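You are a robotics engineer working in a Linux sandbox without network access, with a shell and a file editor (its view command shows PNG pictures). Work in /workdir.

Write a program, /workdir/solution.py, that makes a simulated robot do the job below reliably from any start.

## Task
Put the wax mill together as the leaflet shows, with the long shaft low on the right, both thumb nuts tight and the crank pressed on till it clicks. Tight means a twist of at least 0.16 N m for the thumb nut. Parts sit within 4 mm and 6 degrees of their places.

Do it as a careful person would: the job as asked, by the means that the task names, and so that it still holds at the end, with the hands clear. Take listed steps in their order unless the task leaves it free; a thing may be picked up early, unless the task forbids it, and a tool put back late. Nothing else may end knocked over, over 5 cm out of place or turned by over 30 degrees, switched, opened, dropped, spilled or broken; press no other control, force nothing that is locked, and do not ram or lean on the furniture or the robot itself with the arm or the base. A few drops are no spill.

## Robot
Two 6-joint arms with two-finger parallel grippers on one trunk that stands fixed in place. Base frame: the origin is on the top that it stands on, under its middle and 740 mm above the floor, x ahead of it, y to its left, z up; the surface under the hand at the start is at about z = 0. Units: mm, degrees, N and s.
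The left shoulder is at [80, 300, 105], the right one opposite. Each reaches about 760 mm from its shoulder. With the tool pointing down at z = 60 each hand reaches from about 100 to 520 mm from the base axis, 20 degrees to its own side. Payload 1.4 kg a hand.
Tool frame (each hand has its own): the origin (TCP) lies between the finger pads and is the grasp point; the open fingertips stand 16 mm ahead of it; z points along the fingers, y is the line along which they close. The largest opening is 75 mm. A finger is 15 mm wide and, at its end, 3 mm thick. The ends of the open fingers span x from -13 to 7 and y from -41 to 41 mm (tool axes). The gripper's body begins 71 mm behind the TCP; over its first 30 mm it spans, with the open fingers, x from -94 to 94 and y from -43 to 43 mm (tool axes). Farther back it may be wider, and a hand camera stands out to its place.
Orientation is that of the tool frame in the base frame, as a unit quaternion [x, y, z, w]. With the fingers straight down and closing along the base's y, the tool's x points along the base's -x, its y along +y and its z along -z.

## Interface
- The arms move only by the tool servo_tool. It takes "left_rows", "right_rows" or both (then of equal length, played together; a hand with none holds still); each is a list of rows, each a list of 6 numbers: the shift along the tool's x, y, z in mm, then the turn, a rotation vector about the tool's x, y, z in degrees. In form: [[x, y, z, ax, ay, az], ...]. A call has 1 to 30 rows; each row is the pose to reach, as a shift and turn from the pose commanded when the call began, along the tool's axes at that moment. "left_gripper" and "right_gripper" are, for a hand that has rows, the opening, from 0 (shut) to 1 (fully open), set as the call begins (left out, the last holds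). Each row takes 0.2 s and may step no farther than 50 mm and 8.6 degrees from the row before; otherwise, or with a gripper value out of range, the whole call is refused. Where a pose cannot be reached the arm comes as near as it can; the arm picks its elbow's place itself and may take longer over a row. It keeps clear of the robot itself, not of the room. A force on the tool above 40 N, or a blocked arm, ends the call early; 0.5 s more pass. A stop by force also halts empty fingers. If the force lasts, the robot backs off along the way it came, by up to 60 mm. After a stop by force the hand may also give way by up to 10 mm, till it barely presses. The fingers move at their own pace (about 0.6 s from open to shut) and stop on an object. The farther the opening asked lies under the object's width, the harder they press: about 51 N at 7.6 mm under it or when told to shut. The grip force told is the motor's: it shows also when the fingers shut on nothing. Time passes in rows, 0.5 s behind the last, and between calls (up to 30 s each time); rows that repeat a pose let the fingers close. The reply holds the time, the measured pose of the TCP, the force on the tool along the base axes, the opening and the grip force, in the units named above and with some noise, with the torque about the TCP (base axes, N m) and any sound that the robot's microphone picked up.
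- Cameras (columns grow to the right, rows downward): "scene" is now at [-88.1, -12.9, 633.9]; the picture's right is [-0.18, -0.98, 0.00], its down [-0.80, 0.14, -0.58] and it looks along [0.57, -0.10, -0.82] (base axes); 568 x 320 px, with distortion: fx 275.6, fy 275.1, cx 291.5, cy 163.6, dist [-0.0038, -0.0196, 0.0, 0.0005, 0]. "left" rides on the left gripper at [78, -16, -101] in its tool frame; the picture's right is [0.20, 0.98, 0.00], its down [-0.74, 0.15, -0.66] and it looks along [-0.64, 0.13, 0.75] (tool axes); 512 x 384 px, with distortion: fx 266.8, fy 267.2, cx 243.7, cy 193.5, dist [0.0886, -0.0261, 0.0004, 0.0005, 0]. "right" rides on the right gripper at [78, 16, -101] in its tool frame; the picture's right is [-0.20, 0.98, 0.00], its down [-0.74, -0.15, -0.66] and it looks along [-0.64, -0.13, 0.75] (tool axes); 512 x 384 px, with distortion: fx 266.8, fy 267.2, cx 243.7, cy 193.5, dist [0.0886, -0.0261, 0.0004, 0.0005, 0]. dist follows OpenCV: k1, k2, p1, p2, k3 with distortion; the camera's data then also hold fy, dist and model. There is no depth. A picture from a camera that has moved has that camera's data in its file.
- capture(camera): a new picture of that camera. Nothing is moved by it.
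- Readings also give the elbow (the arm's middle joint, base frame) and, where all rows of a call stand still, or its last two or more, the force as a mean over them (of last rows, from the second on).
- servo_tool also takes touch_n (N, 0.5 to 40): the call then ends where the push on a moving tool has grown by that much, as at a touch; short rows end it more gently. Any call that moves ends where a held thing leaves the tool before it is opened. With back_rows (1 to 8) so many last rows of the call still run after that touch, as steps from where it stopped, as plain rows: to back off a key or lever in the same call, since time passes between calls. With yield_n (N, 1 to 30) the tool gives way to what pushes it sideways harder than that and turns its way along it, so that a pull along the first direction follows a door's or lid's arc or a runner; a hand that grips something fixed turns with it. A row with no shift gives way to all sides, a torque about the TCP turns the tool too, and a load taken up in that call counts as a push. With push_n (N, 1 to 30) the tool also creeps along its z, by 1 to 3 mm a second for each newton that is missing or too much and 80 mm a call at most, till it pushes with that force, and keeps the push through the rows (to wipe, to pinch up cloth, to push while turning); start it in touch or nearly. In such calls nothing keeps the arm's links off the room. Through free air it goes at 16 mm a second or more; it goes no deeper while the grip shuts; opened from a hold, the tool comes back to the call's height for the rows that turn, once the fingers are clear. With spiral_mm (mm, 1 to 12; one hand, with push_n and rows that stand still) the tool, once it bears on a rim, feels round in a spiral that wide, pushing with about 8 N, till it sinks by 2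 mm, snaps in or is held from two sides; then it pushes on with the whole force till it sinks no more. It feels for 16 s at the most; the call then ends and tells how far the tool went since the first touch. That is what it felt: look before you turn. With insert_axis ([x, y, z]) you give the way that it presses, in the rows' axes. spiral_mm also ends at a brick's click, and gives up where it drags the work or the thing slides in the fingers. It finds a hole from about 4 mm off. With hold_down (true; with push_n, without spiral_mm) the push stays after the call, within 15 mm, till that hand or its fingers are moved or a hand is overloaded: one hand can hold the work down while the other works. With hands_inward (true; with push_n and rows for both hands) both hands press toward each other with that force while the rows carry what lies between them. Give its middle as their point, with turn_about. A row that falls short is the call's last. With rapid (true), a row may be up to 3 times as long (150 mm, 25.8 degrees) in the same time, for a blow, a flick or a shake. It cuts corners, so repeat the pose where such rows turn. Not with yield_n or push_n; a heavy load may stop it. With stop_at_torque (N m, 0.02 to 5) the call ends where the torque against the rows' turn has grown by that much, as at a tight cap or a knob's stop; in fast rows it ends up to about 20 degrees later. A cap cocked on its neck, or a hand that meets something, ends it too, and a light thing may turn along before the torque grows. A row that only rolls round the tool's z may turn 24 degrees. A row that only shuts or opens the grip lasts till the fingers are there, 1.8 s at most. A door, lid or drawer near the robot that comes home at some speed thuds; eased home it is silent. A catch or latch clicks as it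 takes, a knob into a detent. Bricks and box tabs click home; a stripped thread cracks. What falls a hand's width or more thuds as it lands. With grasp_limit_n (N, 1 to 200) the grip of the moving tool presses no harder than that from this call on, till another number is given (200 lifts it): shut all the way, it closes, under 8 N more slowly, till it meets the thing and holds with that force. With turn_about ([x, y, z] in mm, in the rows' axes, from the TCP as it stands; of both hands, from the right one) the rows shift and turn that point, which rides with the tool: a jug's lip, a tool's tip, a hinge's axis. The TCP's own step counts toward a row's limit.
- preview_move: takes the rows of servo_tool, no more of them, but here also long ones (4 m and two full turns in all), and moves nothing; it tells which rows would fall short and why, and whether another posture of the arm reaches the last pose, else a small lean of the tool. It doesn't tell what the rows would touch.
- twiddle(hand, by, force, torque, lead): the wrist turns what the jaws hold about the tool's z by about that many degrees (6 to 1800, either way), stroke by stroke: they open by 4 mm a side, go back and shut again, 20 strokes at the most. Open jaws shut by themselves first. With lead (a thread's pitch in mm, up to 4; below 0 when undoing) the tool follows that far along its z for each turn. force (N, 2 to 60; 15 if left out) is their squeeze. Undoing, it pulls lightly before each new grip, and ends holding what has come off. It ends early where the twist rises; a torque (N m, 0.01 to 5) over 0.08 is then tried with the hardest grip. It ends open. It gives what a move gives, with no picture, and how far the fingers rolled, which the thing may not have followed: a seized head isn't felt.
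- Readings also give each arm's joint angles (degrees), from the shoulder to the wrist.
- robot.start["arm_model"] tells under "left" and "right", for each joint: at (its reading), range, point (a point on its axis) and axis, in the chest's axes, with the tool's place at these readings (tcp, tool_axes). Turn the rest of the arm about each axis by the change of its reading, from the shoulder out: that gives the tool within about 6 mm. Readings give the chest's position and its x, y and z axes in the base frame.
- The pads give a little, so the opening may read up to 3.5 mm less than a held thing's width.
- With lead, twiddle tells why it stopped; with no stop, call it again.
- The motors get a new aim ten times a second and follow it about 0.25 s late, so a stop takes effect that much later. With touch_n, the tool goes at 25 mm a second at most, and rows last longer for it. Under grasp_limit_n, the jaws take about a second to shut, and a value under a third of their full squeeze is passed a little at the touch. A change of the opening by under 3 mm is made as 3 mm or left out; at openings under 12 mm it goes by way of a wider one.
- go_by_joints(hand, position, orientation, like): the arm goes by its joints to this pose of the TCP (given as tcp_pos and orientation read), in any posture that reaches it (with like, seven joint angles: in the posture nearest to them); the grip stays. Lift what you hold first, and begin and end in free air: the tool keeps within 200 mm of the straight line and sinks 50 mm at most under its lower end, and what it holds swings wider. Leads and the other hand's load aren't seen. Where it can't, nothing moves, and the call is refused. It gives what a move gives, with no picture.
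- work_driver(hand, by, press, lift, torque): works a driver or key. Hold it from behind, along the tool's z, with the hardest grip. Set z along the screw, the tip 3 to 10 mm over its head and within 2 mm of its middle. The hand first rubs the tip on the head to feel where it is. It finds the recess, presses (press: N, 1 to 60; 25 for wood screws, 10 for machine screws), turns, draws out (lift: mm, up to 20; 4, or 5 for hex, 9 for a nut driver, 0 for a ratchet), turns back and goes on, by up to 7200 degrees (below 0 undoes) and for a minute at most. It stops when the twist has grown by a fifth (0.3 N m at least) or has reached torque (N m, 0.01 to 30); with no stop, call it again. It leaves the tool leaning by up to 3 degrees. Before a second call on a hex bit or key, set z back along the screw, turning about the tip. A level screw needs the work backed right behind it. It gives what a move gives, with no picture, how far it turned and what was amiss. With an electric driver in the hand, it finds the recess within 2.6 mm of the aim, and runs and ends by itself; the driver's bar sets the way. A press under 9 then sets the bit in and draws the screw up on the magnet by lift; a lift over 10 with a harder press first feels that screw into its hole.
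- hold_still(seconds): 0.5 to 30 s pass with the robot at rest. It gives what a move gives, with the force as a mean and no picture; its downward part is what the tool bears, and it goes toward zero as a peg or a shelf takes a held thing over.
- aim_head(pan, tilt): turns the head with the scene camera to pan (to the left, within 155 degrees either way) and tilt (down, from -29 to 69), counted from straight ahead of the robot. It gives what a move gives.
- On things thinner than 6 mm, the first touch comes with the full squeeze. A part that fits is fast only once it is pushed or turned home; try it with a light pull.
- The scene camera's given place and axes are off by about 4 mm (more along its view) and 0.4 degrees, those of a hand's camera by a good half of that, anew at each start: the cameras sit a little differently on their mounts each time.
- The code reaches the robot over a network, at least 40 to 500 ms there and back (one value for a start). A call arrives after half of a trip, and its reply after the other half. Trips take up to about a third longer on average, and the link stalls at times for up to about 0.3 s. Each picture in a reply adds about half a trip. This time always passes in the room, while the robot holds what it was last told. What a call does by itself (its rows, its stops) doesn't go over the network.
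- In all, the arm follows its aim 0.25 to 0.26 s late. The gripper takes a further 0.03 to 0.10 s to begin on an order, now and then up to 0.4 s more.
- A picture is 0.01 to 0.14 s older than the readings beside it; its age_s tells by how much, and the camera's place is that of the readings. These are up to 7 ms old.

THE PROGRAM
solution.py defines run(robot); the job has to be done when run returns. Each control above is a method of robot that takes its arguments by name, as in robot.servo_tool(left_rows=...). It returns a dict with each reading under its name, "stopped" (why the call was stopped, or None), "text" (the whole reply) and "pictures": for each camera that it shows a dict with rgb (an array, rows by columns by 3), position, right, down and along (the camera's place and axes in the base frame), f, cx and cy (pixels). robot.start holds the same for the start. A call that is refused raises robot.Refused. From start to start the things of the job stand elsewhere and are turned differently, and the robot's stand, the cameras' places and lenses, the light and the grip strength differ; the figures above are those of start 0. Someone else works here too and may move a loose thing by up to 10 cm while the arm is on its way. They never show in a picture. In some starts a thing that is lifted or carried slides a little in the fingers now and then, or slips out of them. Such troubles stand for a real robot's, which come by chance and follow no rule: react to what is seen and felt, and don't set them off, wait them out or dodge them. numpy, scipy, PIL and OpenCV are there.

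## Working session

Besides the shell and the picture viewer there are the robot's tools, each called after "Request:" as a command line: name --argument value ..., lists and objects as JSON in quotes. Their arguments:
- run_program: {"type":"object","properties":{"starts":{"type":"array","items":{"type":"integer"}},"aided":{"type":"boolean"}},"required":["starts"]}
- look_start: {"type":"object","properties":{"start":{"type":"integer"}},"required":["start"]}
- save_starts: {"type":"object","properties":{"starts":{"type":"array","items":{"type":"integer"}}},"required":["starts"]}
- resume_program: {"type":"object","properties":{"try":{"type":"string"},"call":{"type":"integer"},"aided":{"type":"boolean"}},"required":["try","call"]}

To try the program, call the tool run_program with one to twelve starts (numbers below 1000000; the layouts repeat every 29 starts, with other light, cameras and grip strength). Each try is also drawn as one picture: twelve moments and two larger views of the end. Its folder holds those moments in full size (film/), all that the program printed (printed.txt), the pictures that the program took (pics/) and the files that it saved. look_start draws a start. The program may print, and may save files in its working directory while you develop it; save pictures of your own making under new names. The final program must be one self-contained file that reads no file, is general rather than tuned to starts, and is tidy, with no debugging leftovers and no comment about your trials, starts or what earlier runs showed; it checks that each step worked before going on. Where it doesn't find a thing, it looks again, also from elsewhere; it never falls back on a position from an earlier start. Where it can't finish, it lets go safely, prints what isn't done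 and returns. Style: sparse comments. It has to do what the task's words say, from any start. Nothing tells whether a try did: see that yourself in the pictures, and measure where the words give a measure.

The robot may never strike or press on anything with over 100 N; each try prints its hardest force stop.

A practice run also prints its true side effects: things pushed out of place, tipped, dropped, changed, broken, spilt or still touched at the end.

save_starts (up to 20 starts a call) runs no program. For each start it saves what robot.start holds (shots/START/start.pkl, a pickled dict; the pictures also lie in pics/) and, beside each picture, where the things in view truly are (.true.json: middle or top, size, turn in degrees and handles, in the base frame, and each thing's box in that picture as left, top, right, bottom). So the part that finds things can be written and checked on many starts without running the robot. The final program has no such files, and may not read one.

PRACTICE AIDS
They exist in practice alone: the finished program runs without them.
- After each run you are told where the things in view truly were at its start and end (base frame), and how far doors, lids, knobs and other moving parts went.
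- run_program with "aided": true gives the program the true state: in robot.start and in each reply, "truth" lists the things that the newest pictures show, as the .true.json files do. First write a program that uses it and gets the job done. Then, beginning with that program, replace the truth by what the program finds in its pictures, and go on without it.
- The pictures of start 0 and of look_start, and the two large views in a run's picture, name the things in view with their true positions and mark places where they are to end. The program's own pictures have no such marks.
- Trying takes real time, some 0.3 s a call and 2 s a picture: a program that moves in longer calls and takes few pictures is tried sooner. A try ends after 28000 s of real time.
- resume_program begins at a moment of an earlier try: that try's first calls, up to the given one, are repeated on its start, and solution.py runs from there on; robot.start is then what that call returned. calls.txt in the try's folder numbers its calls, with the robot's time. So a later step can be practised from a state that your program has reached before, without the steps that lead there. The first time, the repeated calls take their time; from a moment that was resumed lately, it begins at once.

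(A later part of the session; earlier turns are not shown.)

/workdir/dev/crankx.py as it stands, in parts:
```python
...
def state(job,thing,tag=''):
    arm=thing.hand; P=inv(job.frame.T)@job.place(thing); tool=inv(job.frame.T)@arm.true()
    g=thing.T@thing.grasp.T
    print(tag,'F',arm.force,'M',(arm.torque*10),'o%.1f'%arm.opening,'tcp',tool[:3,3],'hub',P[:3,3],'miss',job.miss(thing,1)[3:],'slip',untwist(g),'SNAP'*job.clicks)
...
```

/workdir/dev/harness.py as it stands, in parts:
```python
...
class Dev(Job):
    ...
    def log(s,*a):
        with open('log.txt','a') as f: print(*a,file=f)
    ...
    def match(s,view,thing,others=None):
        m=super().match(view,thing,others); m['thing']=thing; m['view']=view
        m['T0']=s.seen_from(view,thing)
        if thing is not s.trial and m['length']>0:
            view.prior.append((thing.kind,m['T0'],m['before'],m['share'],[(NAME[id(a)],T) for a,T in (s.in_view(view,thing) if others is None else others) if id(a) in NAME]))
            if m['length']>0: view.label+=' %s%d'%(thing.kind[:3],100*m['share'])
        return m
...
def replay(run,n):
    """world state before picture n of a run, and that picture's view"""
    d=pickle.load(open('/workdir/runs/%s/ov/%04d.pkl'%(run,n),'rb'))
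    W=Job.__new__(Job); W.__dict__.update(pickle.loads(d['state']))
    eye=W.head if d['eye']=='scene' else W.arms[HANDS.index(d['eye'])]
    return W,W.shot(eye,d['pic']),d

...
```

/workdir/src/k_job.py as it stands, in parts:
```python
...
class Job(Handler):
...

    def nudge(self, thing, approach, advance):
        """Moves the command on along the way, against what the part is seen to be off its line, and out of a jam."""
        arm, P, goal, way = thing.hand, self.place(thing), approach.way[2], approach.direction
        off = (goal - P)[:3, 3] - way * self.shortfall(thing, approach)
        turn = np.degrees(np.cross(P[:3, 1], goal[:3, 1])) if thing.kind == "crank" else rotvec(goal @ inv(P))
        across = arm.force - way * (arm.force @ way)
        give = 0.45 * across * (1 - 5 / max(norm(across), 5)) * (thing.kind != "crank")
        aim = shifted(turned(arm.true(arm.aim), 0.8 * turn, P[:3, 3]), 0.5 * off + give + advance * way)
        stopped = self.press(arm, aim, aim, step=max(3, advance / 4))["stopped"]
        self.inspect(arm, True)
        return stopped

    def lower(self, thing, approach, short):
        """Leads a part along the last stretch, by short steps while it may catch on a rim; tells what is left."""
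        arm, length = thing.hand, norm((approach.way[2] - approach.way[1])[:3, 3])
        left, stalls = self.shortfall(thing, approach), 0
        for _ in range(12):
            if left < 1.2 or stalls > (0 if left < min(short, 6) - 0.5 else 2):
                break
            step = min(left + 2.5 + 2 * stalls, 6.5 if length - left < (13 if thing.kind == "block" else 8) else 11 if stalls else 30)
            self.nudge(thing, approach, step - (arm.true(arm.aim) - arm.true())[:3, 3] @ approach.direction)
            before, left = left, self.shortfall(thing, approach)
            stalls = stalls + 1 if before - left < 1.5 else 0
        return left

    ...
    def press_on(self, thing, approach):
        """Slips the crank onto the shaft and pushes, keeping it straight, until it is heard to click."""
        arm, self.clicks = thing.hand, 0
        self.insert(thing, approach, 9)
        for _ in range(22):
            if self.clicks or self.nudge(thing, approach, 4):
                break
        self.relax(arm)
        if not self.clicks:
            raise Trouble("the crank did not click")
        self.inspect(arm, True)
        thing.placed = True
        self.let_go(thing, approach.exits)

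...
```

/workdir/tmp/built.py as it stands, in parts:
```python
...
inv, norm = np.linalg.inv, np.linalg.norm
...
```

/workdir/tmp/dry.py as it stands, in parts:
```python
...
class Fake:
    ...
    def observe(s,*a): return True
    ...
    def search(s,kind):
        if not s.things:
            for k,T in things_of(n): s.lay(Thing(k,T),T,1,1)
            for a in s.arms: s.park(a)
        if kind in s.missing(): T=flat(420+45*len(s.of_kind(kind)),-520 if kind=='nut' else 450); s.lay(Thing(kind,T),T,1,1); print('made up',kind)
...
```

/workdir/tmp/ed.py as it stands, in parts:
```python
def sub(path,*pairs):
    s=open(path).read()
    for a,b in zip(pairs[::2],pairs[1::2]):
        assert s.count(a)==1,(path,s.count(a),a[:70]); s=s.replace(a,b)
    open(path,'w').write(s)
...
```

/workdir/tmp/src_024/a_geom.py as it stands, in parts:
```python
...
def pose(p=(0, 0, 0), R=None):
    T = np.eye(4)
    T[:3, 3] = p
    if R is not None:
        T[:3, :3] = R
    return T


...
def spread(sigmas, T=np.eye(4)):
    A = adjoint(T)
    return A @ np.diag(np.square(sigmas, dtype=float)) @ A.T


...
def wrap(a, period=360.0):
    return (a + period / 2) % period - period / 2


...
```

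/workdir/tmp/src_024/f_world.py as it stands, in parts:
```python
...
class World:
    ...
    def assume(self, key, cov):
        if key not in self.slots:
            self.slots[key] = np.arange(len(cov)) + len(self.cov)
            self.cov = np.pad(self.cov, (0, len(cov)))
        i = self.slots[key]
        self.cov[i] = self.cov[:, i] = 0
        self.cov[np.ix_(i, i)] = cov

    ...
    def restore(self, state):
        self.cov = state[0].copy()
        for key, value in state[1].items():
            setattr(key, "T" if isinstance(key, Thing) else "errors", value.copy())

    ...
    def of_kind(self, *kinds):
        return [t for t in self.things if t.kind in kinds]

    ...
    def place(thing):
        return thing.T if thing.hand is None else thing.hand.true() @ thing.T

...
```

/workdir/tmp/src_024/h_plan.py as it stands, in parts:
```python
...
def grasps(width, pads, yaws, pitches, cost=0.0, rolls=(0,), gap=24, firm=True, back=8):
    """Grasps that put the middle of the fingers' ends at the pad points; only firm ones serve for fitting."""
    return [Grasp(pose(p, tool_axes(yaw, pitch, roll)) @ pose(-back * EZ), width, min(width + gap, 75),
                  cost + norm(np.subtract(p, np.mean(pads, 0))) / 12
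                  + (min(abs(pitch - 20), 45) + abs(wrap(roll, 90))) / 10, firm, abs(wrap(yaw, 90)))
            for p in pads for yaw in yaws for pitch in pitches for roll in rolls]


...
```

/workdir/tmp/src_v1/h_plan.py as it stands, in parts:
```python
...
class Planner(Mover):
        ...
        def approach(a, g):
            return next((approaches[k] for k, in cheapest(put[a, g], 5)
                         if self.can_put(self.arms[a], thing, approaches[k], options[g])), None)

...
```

```bash
cd /workdir && cat > tmp/e.py <<'E'
from ed import *
sub('src/k_job.py','def nudge(self, thing, approach, advance):','def nudge(self, thing, approach, advance, aside=0):',
'0.5 * off + give + advance * way)','0.5 * off + give + advance * way + aside)',
'''        """Slips the crank onto the shaft and pushes, keeping it straight, until it is heard to click."""
''','''        """Slips the crank onto the shaft and pushes, keeping it straight, until it is heard to click.

        The handle lies off the axis, so the push is aimed toward the hub; else it would lever the fingers open."""
''','''        for _ in range(22):
            if self.clicks or self.nudge(thing, approach, 4):
                break
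''','''        for _ in range(16):
            bearing = -arm.force @ approach.direction > 7
            if self.clicks or self.nudge(thing, approach, 4 + 2 * bearing, -7 * bearing * self.place(thing)[:3, 0]):
                break
''')
sub('src/h_plan.py','''                  cost + norm(np.subtract(p, np.mean(pads, 0))) / 12
                  + (min(abs(pitch - 20), 45) + abs(wrap(roll, 90))) / 10, firm, abs(wrap(yaw, 90)))''','''                  cost + norm(np.subtract(p, np.mean(pads, 0))) / 12
                  + (min(abs(pitch - 20), 45) + abs(wrap(roll, 90))) / 10, firm, abs(wrap(yaw, 90)))''')
E
./py tmp/e.py; ./build.sh only; awk 'length>120{print FILENAME": "FNR": "length}' src/*.py; grep -n -B22 "could not be lined up" runs/024_start36/log.txt | grep -v "sh0\." | cut -c1-200 | tail -16;  grep -n -B34 "could not be lined up" runs/024_start38/log.txt | grep -v "sh0\." | cut -c1-200 | tail -40
```

```text
2276 tmp/built.py
tmp/built.py: 1986
src/c_parts.py: 90: 121
src/h_plan.py: 55: 121
src/h_plan.py: 325: 121
src/i_find.py: 34: 124
src/i_find.py: 131: 123
src/j_hands.py: 25: 121
src/k_job.py: 58: 123
src/k_job.py: 110: 134
src/k_job.py: 279: 122
160-    121 track short [True, True] l:40/40/41 r:51/53/50 moved [-0.   0.1  0.1 -0.9 -0.2 -0.1]
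161-[121 223s] held short at [  2.7  -2.4 178.9] miss [-0.7  0.  -0.4] TRUE [  2.   6. 179.] yaw 0.0 tilt 90 err [ 1.2 -8.3 -0.1]
164-    124 track short [True, True] l:43/42/42 r:49/52/49 moved [ 0.  -0.1 -0.4 -0.5 -0.3  0. ]
165-[124 225s] held short at [ -0.7  -2.2 176.2] miss [ 0.1  0.  -0. ] TRUE [ -2.   6. 176.] yaw -3.0 tilt 91 err [ 1.8 -8.   0.2]
168-    127 track short [True, True] l:42/42/40 r:50/49/50 moved [-0.  -0.1 -0.  -0.  -0.2  0. ]
169-[127 228s] held short at [ -0.8  -2.1 176.5] miss [ 0.2 -0.   0. ] TRUE [ -2.   6. 177.] yaw -3.0 tilt 91 err [ 1.7 -7.9 -0.5]
172-    130 track short [True, True] l:40/41/39 r:51/51/49 moved [ 0.   0.3 -0.   0.1 -0.1 -0. ]
173-[130 230s] held short at [ -0.6  -3.1 177.5] miss [ 0.5 -0.   0.2] TRUE [ -2.   6. 177.] yaw -4.0 tilt 92 err [ 1.9 -8.9  0.6]
176-    133 track short [True, True] l:41/40/39 r:52/49/57 moved [ 0.   0.3  0.1  0.2 -0.1 -0. ]
177-[133 233s] held short at [ -0.7  -3.3 177.7] miss [ 1.  -0.   0.4] TRUE [ -1.   6. 178.] yaw -5.0 tilt 92 err [ 0.8 -9.1 -0.3]
180-    136 track short [True, True] l:41/40/39 r:50/48/47 moved [-0.   0.1 -0.1 -0.1 -0.1 -0. ]
181-[136 235s] held short at [  0.4  -2.9 178.4] miss [ 0.9 -0.   0.3] TRUE [ -1.   6. 178.] yaw -5.0 tilt 92 err [ 2.  -8.7  0.4]
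182:[137 237s] TROUBLE the short could not be lined up ['bring', 'bring', 'align']
87-[57 118s] route long low len 551 high 247 max 184 minx 170 t 0.2
88-[59 131s] watch True right [   8.5 -267.3  146.3] [0.01, 0.98, -0.18]
91-    61 track long [True, True] l:41/43/41 r:40/42/42 moved [-0.   0.3 -0.1 -0.8  0.2  0.2]
92-[61 131s] held long at [ -8.1   2.  194.8] miss [ 0.7  0.  -1.4] TRUE [-10.  -4. 195.] yaw -3.0 tilt 90 err [ 1.9 -8.1 -0.3]
95-    64 track long [True, True] l:41/41/41 r:63/66/69 moved [ 0.   0.1  0.1 -0.   0.3  0.1]
96-[64 134s] held long at [  0.    0.3 205.9] miss [-0.  0. -0.] TRUE [ -2.  -6. 206.] yaw -2.0 tilt 89 err [ 2.4 -7.8 -0.1]
99-    67 track long [True, True] l:41/43/44 r:49/52/54 moved [-0.2  0.1  0.2  0.1  0.1 -0.2]
100-[67 138s] held long at [  2.1  -2.8 177.3] miss [-0.2  0.  -0.1] TRUE [  0.  -9. 178.] yaw -2.0 tilt 89 err [ 2.3 -7.9 -0.6]
103-    70 track long [True, True] l:41/43/42 r:52/47/46 moved [-0.1  0.1  0.2 -0.   0.1 -0. ]
104-[70 142s] held long at [  0.5  -2.8 176.7] miss [-0.5  0.  -0.4] TRUE [ -1.  -9. 177.] yaw -3.0 tilt 89 err [ 1.7 -7.9 -0.1]
107-    73 track long [True, True] l:40/41/41 r:50/50/51 moved [-0.   0.  -0.   0.   0.1 -0. ]
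108-[73 146s] held long at [ -0.9  -2.5 177.7] miss [-0.7  0.  -0.6] TRUE [ -2.  -9. 178.] yaw -3.0 tilt 89 err [ 1.3 -7.6 -0.1]
111-    76 track long [True, True] l:41/41/42 r:49/60/50 moved [-0.3 -0.2  0.8 -0.7 -0.2 -0.3]
112-[76 149s] held long at [ -1.9  -2.6 178.1] miss [-0.9  0.  -1.2] TRUE [ -2.  -8. 178.] yaw -3.0 tilt 89 err [ 0.2 -8.7  0.3]
115-    79 track long [True, True] l:40/41/40 r:61/61/50 moved [-0.1  0.   0.  -0.2 -0.  -0.1]
116-[79 152s] held long at [ -0.5  -2.6 178.4] miss [-0.8  0.  -0.2] TRUE [ -1.  -8. 178.] yaw -2.0 tilt 89 err [ 0.8 -8.8  0.6]
119-    82 track long [True, True] l:40/41/42 r:65/53/54 moved [-0.  -0.   0.  -0.1 -0.   0. ]
120-[82 156s] held long at [ -0.2  -2.3 177.3] miss [-0.8  0.  -0.3] TRUE [ -1.  -8. 177.] yaw -1.0 tilt 89 err [ 1.  -8.5  0.5]
121:[83 159s] TROUBLE the long could not be lined up ['bring', 'bring', 'align']
--
203-    151 track short [True, True] l:40/38/36 r:37/35/35 moved [-0.1  0.2  0.1  0.2 -0.1  0.1]
204-[151 275s] held short at [ -4.7   2.5 200.8] miss [-0.8  0.  -0.4] TRUE [ -5.  11. 200.] yaw -3.0 tilt 89 err [ 0.7 -8.3  0.8]
207-    154 track short [True, True] l:42/40/36 r:32/35/35 moved [-0.  -0.  -0.1  0.  -0.1  0. ]
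208-[154 278s] held short at [ -1.3   1.4 202.3] miss [-0.3  0.   0.4] TRUE [ -1.   9. 202.] yaw -5.0 tilt 89 err [ 0.1 -7.4  0.3]
211-    157 track short [True, True] l:40/40/37 r:28/29/22 moved [ 0.   0.  -0.  -0.  -0.2 -0. ]
212-[157 282s] held short at [  0.7   1.1 206.6] miss [ 0.1  0.  -0.2] TRUE [  1.  10. 206.] yaw -6.0 tilt 88 err [ 0.1 -8.6  0.6]
215-    160 track short [True, True] l:35/40/38 r:31/44/47 moved [ 0.3  0.9 -0.8 -3.1  0.6  0.2]
216-[160 285s] held short at [  2.8  -3.  178.9] miss [-1.8  0.  -1.3] TRUE [  2.   6. 178.] yaw 1.0 tilt 90 err [ 1.1 -8.8  0.9]
219-    163 track short [True, True] l:39/41/38 r:41/45/41 moved [-0.2  0.1  0.5  0.3 -0.2  0.1]
220-[163 288s] held short at [ -0.8  -2.6 175.5] miss [ 0.7 -0.   0.1] TRUE [ -1.   6. 176.] yaw -7.0 tilt 88 err [ 0.6 -8.4 -0.5]
223-    166 track short [True, True] l:39/37/38 r:45/47/39 moved [-0.1  0.1  0.1  0.2 -0.2 -0. ]
224-[166 291s] held short at [ -0.5  -2.6 177.9] miss [ 0.8 -0.   0.4] TRUE [ -1.   6. 178.] yaw -7.0 tilt 88 err [ 0.9 -8.3 -0.1]
227-    169 track short [True, True] l:39/40/38 r:47/47/43 moved [-0.   0.2 -0.1 -0.1 -0.1  0. ]
228-[169 294s] held short at [ -0.1  -3.4 178.2] miss [ 0.3 -0.   0.1] TRUE [ -1.   6. 178.] yaw -5.0 tilt 88 err [ 1.3 -9.1  0.2]
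231-    172 track short [True, True] l:39/40/38 r:47/46/39 moved [-0.   0.   0.   0.1 -0.2 -0. ]
232-[172 297s] held short at [  0.5  -3.  177.1] miss [ 0.6 -0.   0.2] TRUE [  0.   6. 177.] yaw -6.0 tilt 88 err [ 0.8 -8.8  0.1]
235-    175 track short [True, True] l:39/40/38 r:45/45/45 moved [-0.  -0.   0.  -0.1 -0.2  0. ]
236-[175 300s] held short at [  0.4  -3.1 177.2] miss [ 0.6 -0.   0.2] TRUE [  0.   6. 177.] yaw -6.0 tilt 88 err [ 0.7 -8.8  0.2]
237:[176 303s] TROUBLE the short could not be lined up ['bring', 'bring', 'align']
```

```bash
cd /workdir && for r in 29 31 32 33 34 36 38 41 47 48 64 77; do echo "== $r"; grep -E "held (long|short)|plan (long|short)|watch |TROUBLE" runs/024_start$r/log.txt | python3 -c "
import sys,re
out=[];on=False
for l in sys.stdin:
    if 'plan long' in l or 'plan short' in l:
        m=re.search(r'plan (\w+) (\w+)',l); out.append('\n  %s %s'%m.groups()); on=True
    elif 'held' in l:
        m=re.search(r'err \[(.*?)\]',l); e=m.group(1).split()[1] if m else '?'
        out.append(e)
    elif 'watch' in l and len(out) and on:
        m=re.search(r'\] (\[.*\])',l[l.index('watch'):]); out.append('W'+m.group(1).replace(' ','')); on=False
    elif 'TROUBLE' in l and ('long' in l or 'short' in l): out.append('TROUBLE')
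print(' '.join(out)[1:])
" | cut -c1-200; done
```

```text
== 29
  long left 1.7 
  long left W[0.0,0.98,-0.18] 1.1 0.3 0.7 0.3 0. 0.4 0.7 0.1 -0.3 -0.1 
  short left 0.6 
  short left W[0.95,0.25,-0.17] 0.7 -0.1 -0.5 0.1 0.1 -0.2 -0.3 1.7
== 31
  long left 0.1 
  long left W[0.23,0.87,-0.42] 0.3 -0.9 0.5 -0.4 0.1 -0.4 0.1 -0.4 0.4 0.2 0.6 0. 
  short left -0.3 
  short left W[0.87,0.24,-0.42] -0.1 0.2 -0.1 -0.5 -0.3 -0.4 -0.4 -0.6 0.
== 32
  long left -2.1 
  long left W[0.24,0.87,-0.42] 1.2 1.1 0.5 0.1 0.3 -0.2 -0. 0.2 0.4 0.4 0.3 0.4 
  short left 0.5 
  short left W[0.95,0.25,-0.18] -0.4 0.4 0.3 -0.4 -0.3 0.3 -0.3 0.2 0.3 0.5
== 33
  long left 1.2 
  long left W[0.01,0.99,-0.17] 1.9 TROUBLE 
  long left 4.3 
  long right 6.1 
  long right W[0.69,-0.7,-0.17] 2. 1.5 0.9 1.6 0.9 1.5 1.3 1.3 1.1 1.4 1.3 
  short left 1.1 
  short left W[0.95,0.25,-0.17] 1.4 0.6 0.1 0.1 0. 0.1 -0. 0.2
== 34
  long left 0.8 
  long left W[0.98,-0.01,-0.18] 0.6 0.7 0.9 1.2 0.4 0.7 -0.1 0.7 0.2 0.6 0.8 
  short left 0.7 
  short left W[0.98,0.0,-0.17] 1.5 1.1 0.6 -0. 0.2 -0.3 0.2 2.5
== 36
  long left 2.2 
  long left W[0.24,0.87,-0.42] 1.2 0.1 -1.2 -0.4 -0.5 0.2 0.6 0.8 0. 0.3 0.7 0.1 
  short left 10.6 
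  short left W[0.98,-0.0,-0.18] -8. -7.9 -8.3 -8. -7.9 -8.9 -9.1 -8.7 TROUBLE 
  short left -6. 
  short right 1.3 
  short right W[0.24,-0.87,-0.43] 0.2 -0.2 0.3 0.4 -0.2 0.8 0.5
== 38
  long left -6.5 
  long left W[0.01,0.98,-0.18] -8.1 -7.8 -7.9 -7.9 -7.6 -8.7 -8.8 -8.5 TROUBLE 
  long left -8.7 
  long right 
  long right -1.6 
  long right W[0.85,-0.49,-0.17] -0.1 0.2 -0.3 0.2 -0.1 0.2 0.5 0.4 0.6 0.8 
  short left -7.3 
  short left W[0.88,0.23,-0.42] -8.3 -7.4 -8.6 -8.8 -8.4 -8.3 -9.1 -8.8 -8.8 TROUBLE 
  short left -8.6 
  short left -0.5 
  short left W[0.95,0.25,-0.17] 0.1 0.4 0.5 -0. 0.4 -0.3 0.4 0.6
== 41
  long left 0. 
  long left 2.3 
  long left 1.4 
  long left W[0.24,0.87,-0.42] 0.5 1.4 0.3 0.5 -0.4 0.3 0.2 0.2 0. 
  short left -0.2 
  short left W[0.85,0.49,-0.18] 0.5 1.1 0.6 0.1 0.6 0.3 0.4 -0.3
== 47
  long left 0.5 
  long left W[0.24,0.88,-0.42] 0.5 0.7 0.5 0.5 -0.2 -0.3 0.6 0.6 0.1 
  short left -0.1 
  short left W[0.87,0.24,-0.42] -0.4 -0.4 -0.3 0.1 0.1 -0.3 -0.6 0.
== 48
  long left -0.3 
  long left W[0.95,0.26,-0.17] 1.1 0.2 0.9 -0.1 0.6 0.8 0.8 1.2 0.1 0.2 0.3 0.1 1. 
  short left 0.2 
  short left W[0.87,0.24,-0.42] -0.2 0.3 0.2 -0. 0.9 -0.3 0.2 -0.2 0.1
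== 64
  long right 
  long left 0.9 
  long left W[0.24,0.88,-0.42] 0.5 0.3 -0. 0.9 0.4 -0.6 -0.4 0.5 0.7 -0.1 -0.4 
  short left 0.2 
  short left W[0.93,-0.38,0.01] -0.3 0.8 0.7 0.3 0.5 0.1 0.4 0.2 0.1
== 77
  long left -1.3 
  long left W[0.95,0.26,-0.17] 1.6 1.4 0.3 0.2 -0.2 -0. 0.6 0.1 0.3 0.1 1. 0.6 
  short left 0.7 
  short left W[0.87,0.24,-0.42] 0.1 0.9 -0.3 0. 0.1 -0.5 0.2 0.2 0.4
```

```bash
cd /workdir && grep -n -A26 "STEP ('short'" runs/024_start36/log.txt | cut -c1-170 | grep -v "frame sh"; sed -n '/def track/,/def shot\|def upset/p' src/*.py | head -70
```

```text
141:[101 182s] STEP ('short', 1)
142-[101 182s] plan short left w 44 pad [ 0.  0. -4.] z [0.0, 0.34, -0.94] final c0.0
143-    104 track short [True] l:51/53 moved [13.1  5.7  0.   0.2  0.  -1.1]
144-    106 track short [True] l:40/43 moved [ 0.7  1.2  0.2 -0.4 -0.1  0. ]
145-    110 track short [True] l:42/43/42 moved [-0.2 -0.4 -1.5 -1.8  0.2  1. ]
146-[110 200s] held short at [ 11.1 300.7  56.4] miss [-2.   0.   0.6] TRUE [  9. 290.  57.] yaw -173.0 tilt 90 err [ 5.8 10.6 -1.1]
147-[110 200s] plan short left w 44 pad [ 0.2  0.3 -2.4] z [0.01, 0.37, -0.93] final c0.0
148-[110 200s] route short low len 516 high 480 max 210 minx 302 t 0.4
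149-[113 217s] watch True right [-316.9   37.6  201.7] [0.98, -0.0, -0.18]
152-    115 track short [True, True] l:39/38/37 r:52/62/67 moved [-0.4 -2.2 -0.2  1.6 -0.4 -0.2]
153-[115 217s] held short at [-10.3   4.6 199.6] miss [-0.1  0.   0.8] TRUE [-11.  13. 199.] yaw -3.0 tilt 91 err [ 1.4 -8.   0.6]
156-    118 track short [True, True] l:37/39/38 r:70/54/62 moved [-0.  -0.1 -0.1 -0.  -0.3  0. ]
157-[118 220s] held short at [ -0.3   0.9 203.7] miss [ 0.2 -0.   0.3] TRUE [ -1.   9. 203.] yaw -2.0 tilt 91 err [ 1.3 -7.9  0.7]
160-    121 track short [True, True] l:40/40/41 r:51/53/50 moved [-0.   0.1  0.1 -0.9 -0.2 -0.1]
161-[121 223s] held short at [  2.7  -2.4 178.9] miss [-0.7  0.  -0.4] TRUE [  2.   6. 179.] yaw 0.0 tilt 90 err [ 1.2 -8.3 -0.1]
164-    124 track short [True, True] l:43/42/42 r:49/52/49 moved [ 0.  -0.1 -0.4 -0.5 -0.3  0. ]
165-[124 225s] held short at [ -0.7  -2.2 176.2] miss [ 0.1  0.  -0. ] TRUE [ -2.   6. 176.] yaw -3.0 tilt 91 err [ 1.8 -8.   0.2]
    def track(self, views, thing, doubts, least=0.3, rivals=()):
        """Follows a thing that may have moved by any of the doubts, or to a rival pose with a doubt of its own.

        Tells for each view whether the thing is there, or None if it is hidden."""
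        start, states, fits, costs = self.state(), [], [], []
        solids = [t for t in self.things if t is not thing and not thing.hand]
        for k, (T, doubt) in enumerate([(None, doubt) for doubt in doubts] + list(rivals)):
            self.restore(start)
            if T is None:
                self.loosen(thing, doubt)
            else:
                thing.T = T
                self.assume(thing, doubt)
            for view in views:
                m = self.match(view, thing)
                shown = m["length"] > (25 if view.eye is self.head else 60)
                whole = view.f[0] * norm(thing.shape.high - thing.shape.low) / norm(self.seen_from(view, thing)[:3, 3])
                fits.append((m["share"], m["length"] * shown, m["length"] > 0.8 * whole))
                if shown and m["share"] > 0.3:
                    self.accept(m)
            states.append(self.state())
            costs.append(0.05 * min(k, 2) + 3 * self.sunk(thing.shape, self.place(thing), solids, 3))
        share, length, plain = np.reshape(fits, (len(states), len(views), 3)).transpose(2, 0, 1)
        best = np.argmax(((share - 0.2) * length / (length.max(0) + 100)).sum(1) - costs)
        verdicts = [bool(s > least) if n and (s > least or enough) else None
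                    for s, n, enough in zip(share[best], length[best], plain[best])]
        self.restore(states[best] if any(verdicts) else start)
        return verdicts

    def search(self, kind):
        """Looks for a missing thing with the head, then with the hands where the head saw too little."""
        self.unseen[:], self.hints = True, []
        for arm in self.arms:
            self.park(arm)
        for pan, tilt in ((-12, 50), (-55, 62), (40, 60), (-95, 69)):
            if kind in self.missing():
                self.scan_by_head(pan, tilt)
        near = self.last_seen.get(kind, np.mean([t.T[:3, 3] for t in self.things] or self.cells, 0))
        for _ in range(8):
            if kind not in self.missing():
                return
            self.hints = [h for h in self.hints if h[0] > 0.12 and h[1] == kind]
            if self.hints:
                best = max(self.hints, key=lambda h: h[0])
                target = best[2][:3, 3]
            else:
                X = self.cells[self.unseen]
                X = X[np.min([t.shape.distance(apply(inv(t.T), X)) for t in self.things], 0) > 12]
                if not len(X):
                    break
                crowd = np.exp(-norm(X[:, None] - X, axis=2) / 60).sum(1)
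                target = X[np.argmax(np.sqrt(crowd) / (norm(X - near, axis=1) + 100))]
            with contextlib.suppress(Trouble):
                self.scan(self.look_from(self.vantage(self.arms, [target + 10 * EZ], lambda along: 3 * along[:, 2])))
            self.unseen &= norm(self.cells - target, axis=1) > 45
            self.hints = [h for h in self.hints if norm(h[2][:3, 3] - target) > 40]
        if kind in self.missing():
            self.refuted = [r for r in self.refuted if r[0] != kind]
from i_find import *


# ---------------------------------------------------------------- taking and leaving parts

# How far a part may have moved in the fingers (across, between them, downward) or in the mill: hardly, a little, much.
SLIPS = [(0.3, 0.1, 0.3, 0.2, 0.5, 0.2), (1.5, 0.5, 3, 1.2, 5, 1.2), (3, 1, 9, 2.5, 14, 2.5)]
SHAKES = [spread([shift] * 3 + [turn] * 3) for shift, turn in ((0.5, 0.6), (2.5, 4), (6, 9))]
HARDEST = 200


def sample_points(thing, T, count=8):
```

```bash
cd /workdir && ./py tmp/ovs.py 3 0.85 024_start36:104,106,110,114,115,121; sed -n '/    def match(self/,/    def observe/p' src/f_world.py; grep -n "def align_edges\|^def " src/d_vision.py
```

```text
    def match(self, view, thing, others=None):
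        """Fits a thing to a picture without taking the result over."""
        T, G = self.seen_from(view, thing), np.zeros((6, len(self.cov)))
        if not view.may_show(thing.shape, T):
            return dict(d=np.zeros(6), share=0.0, length=0.0)
        for source in {view.eye, thing.hand or view.eye}:
            for k, i in enumerate(self.slots[source]):
                if self.cov[i, i] > 0:
                    source.errors[k] += 0.02
                    G[:, i] = untwist(inv(T) @ self.seen_from(view, thing)) * 50
                    source.errors[k] -= 0.02
        G[:, self.slots[thing]] = np.eye(6)
        before = G @ self.cov @ G.T + np.diag([0.2, 0.2, 0.2, 0.05, 0.05, 0.05]) ** 2
        others = self.in_view(view, thing) if others is None else others
        d, after, share, length = view.fit(thing.shape, T, before, others)
        return dict(G=G, before=before, after=after, d=d, share=share, length=length)

    def accept(self, m):
        gain = self.cov @ m["G"].T @ inv(m["before"])
        self.cov -= gain @ (m["before"] - m["after"]) @ gain.T
        change = gain @ m["d"]
        for key, i in self.slots.items():
            if isinstance(key, Thing):
                key.T = key.T @ twist(change[i])
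            else:
                key.errors += change[i]

    def observe(self, view, thing, least=0.33):
21:def likeness(tint, material):
```

View /workdir/tmp/a.png

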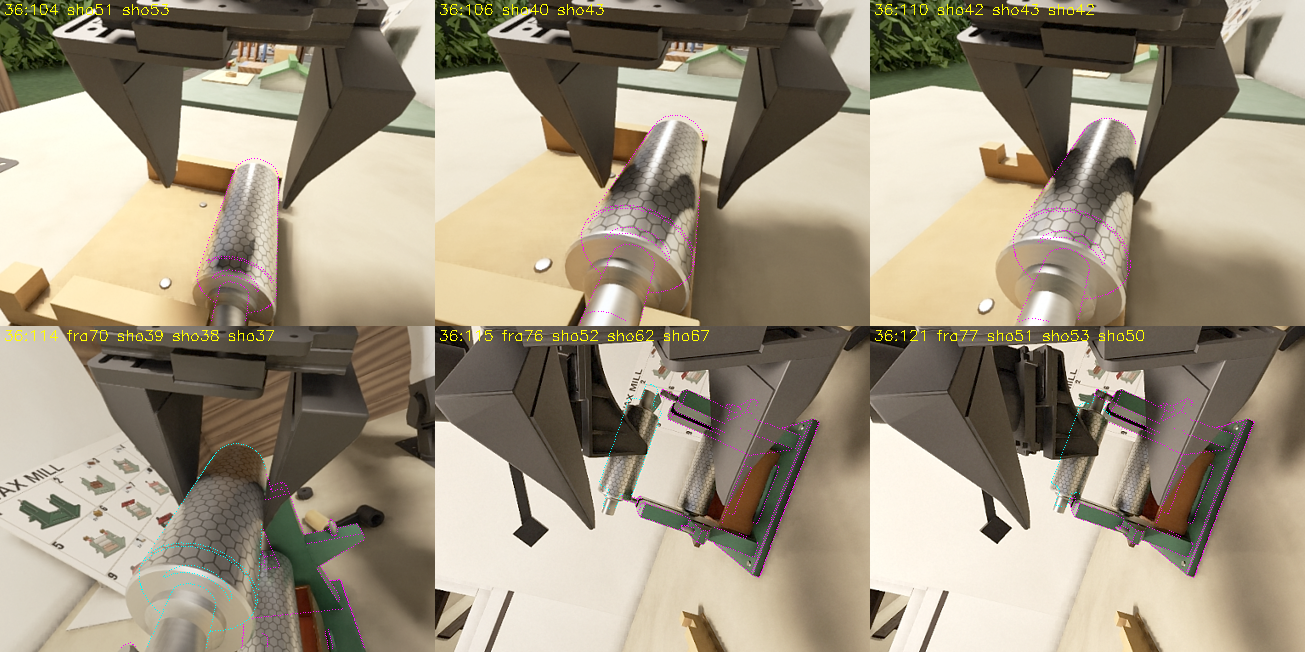

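```bash
cd /workdir && cat > tmp/t1.py <<'E'
import os; os.environ['DRY']='1'
from harness import *
import re
for run,ns in (('024_start36',None),('024_start38',None),('024_start33',None),('024_start29',None)):
    print(run)
    L=open('/workdir/runs/%s/log.txt'%run).read()
    cnt=0
    for m in re.finditer(r'\n +(\d+) track (long|short) \[(.*?)\]',L):
        n=int(m.group(1)); two=',' in m.group(3); kind=m.group(2)
        if not two: cnt=0
        cnt+=1
        if cnt>3: continue
        out=''
        for k in ([n-1,n] if two else [n]):
            W,view,d=replay(run,k)
            for t in [W.frame]: W.observe(view,t)
            t=W.of_kind(kind)[0]
            if t.placed: continue
            st=W.state(); out+=' | %d%s'%(k,view.eye.hand[0]+('H' if t.hand else ' '))
            for dy in (0,-8,8):
                W.restore(st); t.T=t.T@pose(dy*EY); W.assume(t,spread([1,2,1,1,1,1]) if t.hand or W.frame is None else spread([3,2.5,3,2,2,2]))
                r=W.match(view,t); out+=' %2d(%+4.1f)'%(100*r['share'],dy+r['d'][1])
        if out: print(' ',kind,out)
E
./py tmp/t1.py 2>&1 | head -90
```

```text
024_start36
  long  | 53l  41(-3.4) 32(-7.6) 65(+1.5)
  long  | 55l  71(-4.2) 71(-4.3) 51(+0.7)
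  long  | 59lH 68(-1.1) 68(-1.2) 70(-1.1)
  long  | 62lH 65(-0.1) 37(-4.8) 67(-0.1) | 63rH 74(+0.0) 72(-6.4) 73(+5.9)
  long  | 65lH 65(-0.1) 36(-4.9) 63(+0.0) | 66rH 75(+0.9) 72(-4.9) 75(+7.2)
  short  | 104l  25(-0.5) 28(-10.9) 27(+6.8)
  short  | 106l  46(+0.7) 66(-8.9) 44(+6.6)
  short  | 110lH 44(+0.4) 63(-11.2) 39(+8.4)
  short  | 114lH 37(+0.0) 40(-11.1) 37(+8.4) | 115rH 86(-8.6) 88(-8.9) 60(+10.9)
  short  | 117lH 38(-0.8) 55(-8.6) 37(+11.1) | 118rH 70(+0.2) 90(-8.5) 67(+12.3)
  short  | 141lH 39(+1.7) 59(-9.3) 37(+7.0)
  short  | 148r  50(-3.4) 75(-6.4) 24(+7.0)
  short  | 150r  71(+0.3) 51(-2.4) 69(+0.3)
  short  | 154rH 71(-0.4) 71(-0.5) 52(+2.7)
  short  | 157rH 66(-0.0) 66(-0.1) 37(+8.3) | 158lH 72(+1.1) 68(-2.1) 71(+4.6)
  short  | 160rH 66(-0.0) 67(-0.1) 44(+2.7) | 161lH 75(-0.1) 75(-3.8) 74(+3.6)
024_start38
  long  | 51l  49(-1.3) 47(-8.0) 72(+11.3)
  long  | 53l  45(-2.8) 42(-9.5) 60(+9.2)
  long  | 57lH 40(-0.4) 41(-4.6) 57(+8.8)
  long  | 60lH 42(+1.0) 40(-10.2) 57(+9.1) | 61rH 59(-0.8) 46(-7.4) 44(+7.7)
  long  | 63lH 41(+0.2) 39(-10.0) 55(+8.8) | 64rH 68(+0.6) 82(-7.9) 69(+8.2)
  long  | 87lH 43(+0.3) 37(-10.4) 57(+8.5)
  long  | 94r  21(+4.6) 19(-4.8) 22(+6.6)
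  long  | 96r  57(-0.7) 56(-0.8) 49(+3.9)
  long  | 98r  58(-0.3) 57(-0.4) 40(+9.0)
  long  | 102rH 57(-1.0) 57(-1.1) 40(+7.5)
  long  | 105rH 57(+0.0) 41(-2.8) 45(+2.6) | 106lH 64(+1.3) 61(-1.0) 66(+1.9)
  long  | 108rH 57(-0.0) 41(-2.5) 42(+2.8) | 109lH 76(-0.5) 71(-2.5) 76(+0.2)
  short  | 141l  50(+0.4) 45(-12.3) 60(+9.9)
  short  | 143l  43(-2.4) 43(-7.8) 42(+4.5)
  short  | 143l  43(-2.4) 43(-7.8) 42(+4.5)
  short  | 147lH 38(+0.2) 57(-7.0) 36(+11.0)
  short  | 150lH 38(+2.0) 56(-7.6) 38(+10.7) | 151rH 75(-6.6) 74(-6.7) 39(+14.3)
  short  | 153lH 41(+0.3) 57(-7.8) 39(+10.6) | 154rH 38(+1.7) 71(-8.4) 40(+12.9)
  short  | 180lH 39(+2.4) 43(-9.0) 37(+7.3)
  short  | 186l  51(-1.4) 60(-8.7) 47(+8.6)
  short  | 188l  62(-0.0) 62(-0.0) 41(+6.2)
  short  | 192lH 62(+0.1) 63(+0.0) 36(+7.5)
  short  | 195lH 56(-0.0) 57(-0.1) 34(+10.1) | 196rH 76(+0.2) 77(-0.1) 76(+0.3)
  short  | 198lH 56(+0.0) 56(-0.1) 56(+0.1) | 199rH 74(+0.5) 74(+0.1) 71(+1.6)
024_start33
  long  | 68l  49(+1.9) 43(-6.1) 39(+4.9)
  long  | 70l  66(-1.5) 68(-1.6) 67(-1.5)
  long  | 74lH 65(+0.8) 38(-6.0) 65(+0.8)
  long  | 78lH 42(+1.2) 36(-8.3) 37(+6.6) | 79rH 43(+1.4) 40(-9.0) 53(+8.1)
  long  | 82lH 57(+0.7) 38(-8.5) 57(+0.9)
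  long  | 89r  68(-0.2) 53(-1.3) 52(+10.5)
  long  | 91r  69(+0.5) 69(+0.5) 68(+0.6)
  long  | 95rH 67(+0.7) 40(-8.6) 55(+3.2)
  long  | 98rH 58(-0.0) 58(-0.1) 40(+7.5) | 99lH 76(-0.1) 76(-1.6) 75(+1.4)
  long  | 101rH 62(+0.1) 63(-0.0) 40(+13.3) | 102lH 74(-0.1) 71(-1.3) 75(+1.3)
  short  | 137l  43(-0.6) 29(-7.9) 24(+8.8)
  short  | 139l  61(-1.3) 62(-1.4) 62(-1.3)
  short  | 142lH 65(+0.2) 63(+0.1) 36(+7.0)
  short  | 146lH 61(-0.1) 39(-4.0) 36(+5.1) | 147rH 79(+2.7) 45(-12.8) 82(+3.2)
  short  | 149lH 58(-0.1) 58(-0.2) 36(+5.7) | 150rH 82(+0.7) 82(+0.2) 81(+1.0)
024_start29
  long  | 47l  70(+5.7) 47(-6.2) 71(+6.0)
  long  | 49l  65(-0.9) 43(-6.9) 56(+1.7)
  long  | 53lH 61(+0.4) 36(-6.2) 60(+0.5)
  long  | 56lH 60(-0.1) 40(-8.7) 40(+5.9) | 57rH 54(-0.8) 58(-8.7) 50(+8.2)
  long  | 59lH 61(+0.1) 39(-9.5) 62(+0.2) | 60rH 86(-0.0) 95(-7.9) 91(+7.7)
  short  | 92l  68(+5.6) 51(-7.8) 67(+5.8)
  short  | 94l  61(-1.2) 41(-7.9) 62(-1.1)
  short  | 98lH 57(+0.3) 57(+0.2) 34(+7.5)
  short  | 102lH 54(-0.5) 37(-6.4) 33(+10.5) | 103rH 79(+2.3) 45(-6.5) 77(+2.7)
  short  | 105lH 58(-0.2) 57(-0.2) 33(+9.9) | 106rH 75(-0.2) 75(-0.6) 72(+1.8)
```

```bash
cd /workdir && cat > tmp/e.py <<'E'
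from ed import *
sub('src/i_find.py','''        solids = [t for t in self.things if t is not thing and not thing.hand]
''','''        solids = [t for t in self.things if t is not thing and not thing.hand]
        if thing.kind in IN_CRADLE and not thing.placed:
            # The lines of a roller's pattern may be taken for the rim of its end.
            rivals = [*rivals, *((thing.T @ pose(y * EY), spread([1.5, 2, 1.5, 1.5, 1.5, 1.5])) for y in (-8, 8))]
''')
sub('src/k_job.py','''            step = min(left + 2.5 + 2 * stalls, 6.5 if length - left < (13 if thing.kind == "block" else 8) else 11 if stalls else 30)
''','''            at_rim = length - left < (13 if thing.kind == "block" else 8)
            step = min(left + 2.5 + 2 * stalls, 6.5 if at_rim else 11 if stalls else 30)
''')
E
./py tmp/e.py; grep -n -B14 -A22 "no grasp was found" runs/024_start47/log.txt | grep -v "sh0\." | cut -c1-190 | head -50
```

```text
332-    267 track bridge [True, True] r:66/66/66 l:68/68/68 moved [ 0.   0.   0.1  0.  -0.  -0. ]
333-[267 574s] held bridge at [ -0.4   0.2 181.6] miss [-0.4  0.1 -0.3] TRUE [  0.   1. 196.] yaw -91.0 tilt 1 err [ 0.2 -0.8 -0.5]
336-    270 track bridge [True, True] r:66/66/67 l:67/67/67 moved [ 0.  -0.1  0.   0.   0.  -0.1]
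337-[270 580s] held bridge at [ -1.4   1.  172.6] miss [-0.8 -0.2 -0.4] TRUE [  0.   1. 186.] yaw -91.0 tilt 1 err [-1.   0.1  0.5]
340-    275 track bridge [True, True] r:79/80/79 l:66/66/66 moved [-0.2 -0.4 -0.4 -0.1 -0.3 -0.5]
341-[275 588s] check bridge [True, True] [-0.1  0.6 -0.4 -0.1 -0.3 -0.5] TRUE [  0.   1. 186.] yaw -91.0 tilt 0 err [ 0.3 -0.4 -0.5]
342-[275 588s] miss bridge [-0.1  0.6 -0.4 -0.1 -0.3 -0.5]
343-[275 588s] CHECKPOINT 6
344-[275 588s] STEP ('nut', 1)
345:[275 588s] TROUBLE no grasp was found for the nut ['fetch', 'pick', 'plan', 'plan']
346:[275 588s] TROUBLE no grasp was found for the nut ['fetch', 'pick', 'plan', 'plan']
347:[275 588s] TROUBLE no grasp was found for the nut ['fetch', 'pick', 'plan', 'plan']
348-    279 track board [True] s:88 moved [-0.   0.   0.  -0.   0.   0.1]
349-[279 629s] add board [131.3  29.3] 8 up [-0. -0.  1.] True
350-    279 track crank [True] s:72 moved [ 1.   0.7  0.  -0.  -0.  -1. ]
351-[279 629s] add crank [ 275.1 -197.5] 7 up [-0. -0.  1.] True
352-    279 track nut [True] s:92 moved [-0.   0.1 -0.  -0.  -0.  -0. ]
353-[279 629s] add nut [  81.4 -178.1] 0 up [0. 0. 1.] True
354-    279 track nut [True] s:92/79 moved [ 0.5 -0.4  0.   0.   0.   0. ]
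355-[279 629s] add nut [ 389.8 -424.7] 0 up [-0.  0.  1.] True
356-[279 629s] plan nut right w 30 pad [ 5.  0. 14.] z [-0.42, 0.0, -0.91] hop [ 165. -175.]
358-    281 track nut [True] r:85/86/86 moved [ 1.5 -0.7  0.  -0.  -0.   0.5]
359-    283 track nut [True] r:82/82 moved [ 0.3  0.2  0.   0.  -0.   0.1]
360-    286 track nut [True] r:74/74/74 moved [-1.2  0.3  0.1 -0.2 -0.9 -0.2]
361-[286 666s] held nut at [-264.1 -228.2   28.9] miss [ 1.  -0.7  0. ] TRUE [-263. -227.   37.] yaw -115.0 tilt 0 err [ 1.3 -4.1  0.9]
362-[286 666s] plan nut right w 30 pad [ 5.2 -0.3 14.3] z [-0.44, 0.0, -0.9] hop [ 165. -175.]
363-[286 666s] route nut low len 111 high 0 max 44 minx 83 t 0.2
364-    288 track nut [True] r:71/71/70 moved [ 0.   0.   0.  -0.1 -0.1 -0. ]
365-[288 672s] held nut at [-182.3 -224.5   32.2] miss [-0.5  0.3  0. ] TRUE [-183. -224.   38.] yaw -46.0 tilt 1 err [ 3.1 -2.3  3. ]
366-[292 680s] plan nut left w 30 pad [ 0.   0.  14.5] z [0.71, 0.0, -0.71] final c0.0
367-    295 track nut [True] l:73/72/73 moved [ 0.2  1.8  0.   0.   0.  -0.5]
368-    297 track nut [True] l:77/77 moved [ 0.6 -0.4  0.  -0.  -0.  -2.1]
369-    301 track nut [True] l:67/67/66 moved [ 1.2  0.   0.8 -1.  -0.1  0.1]
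```

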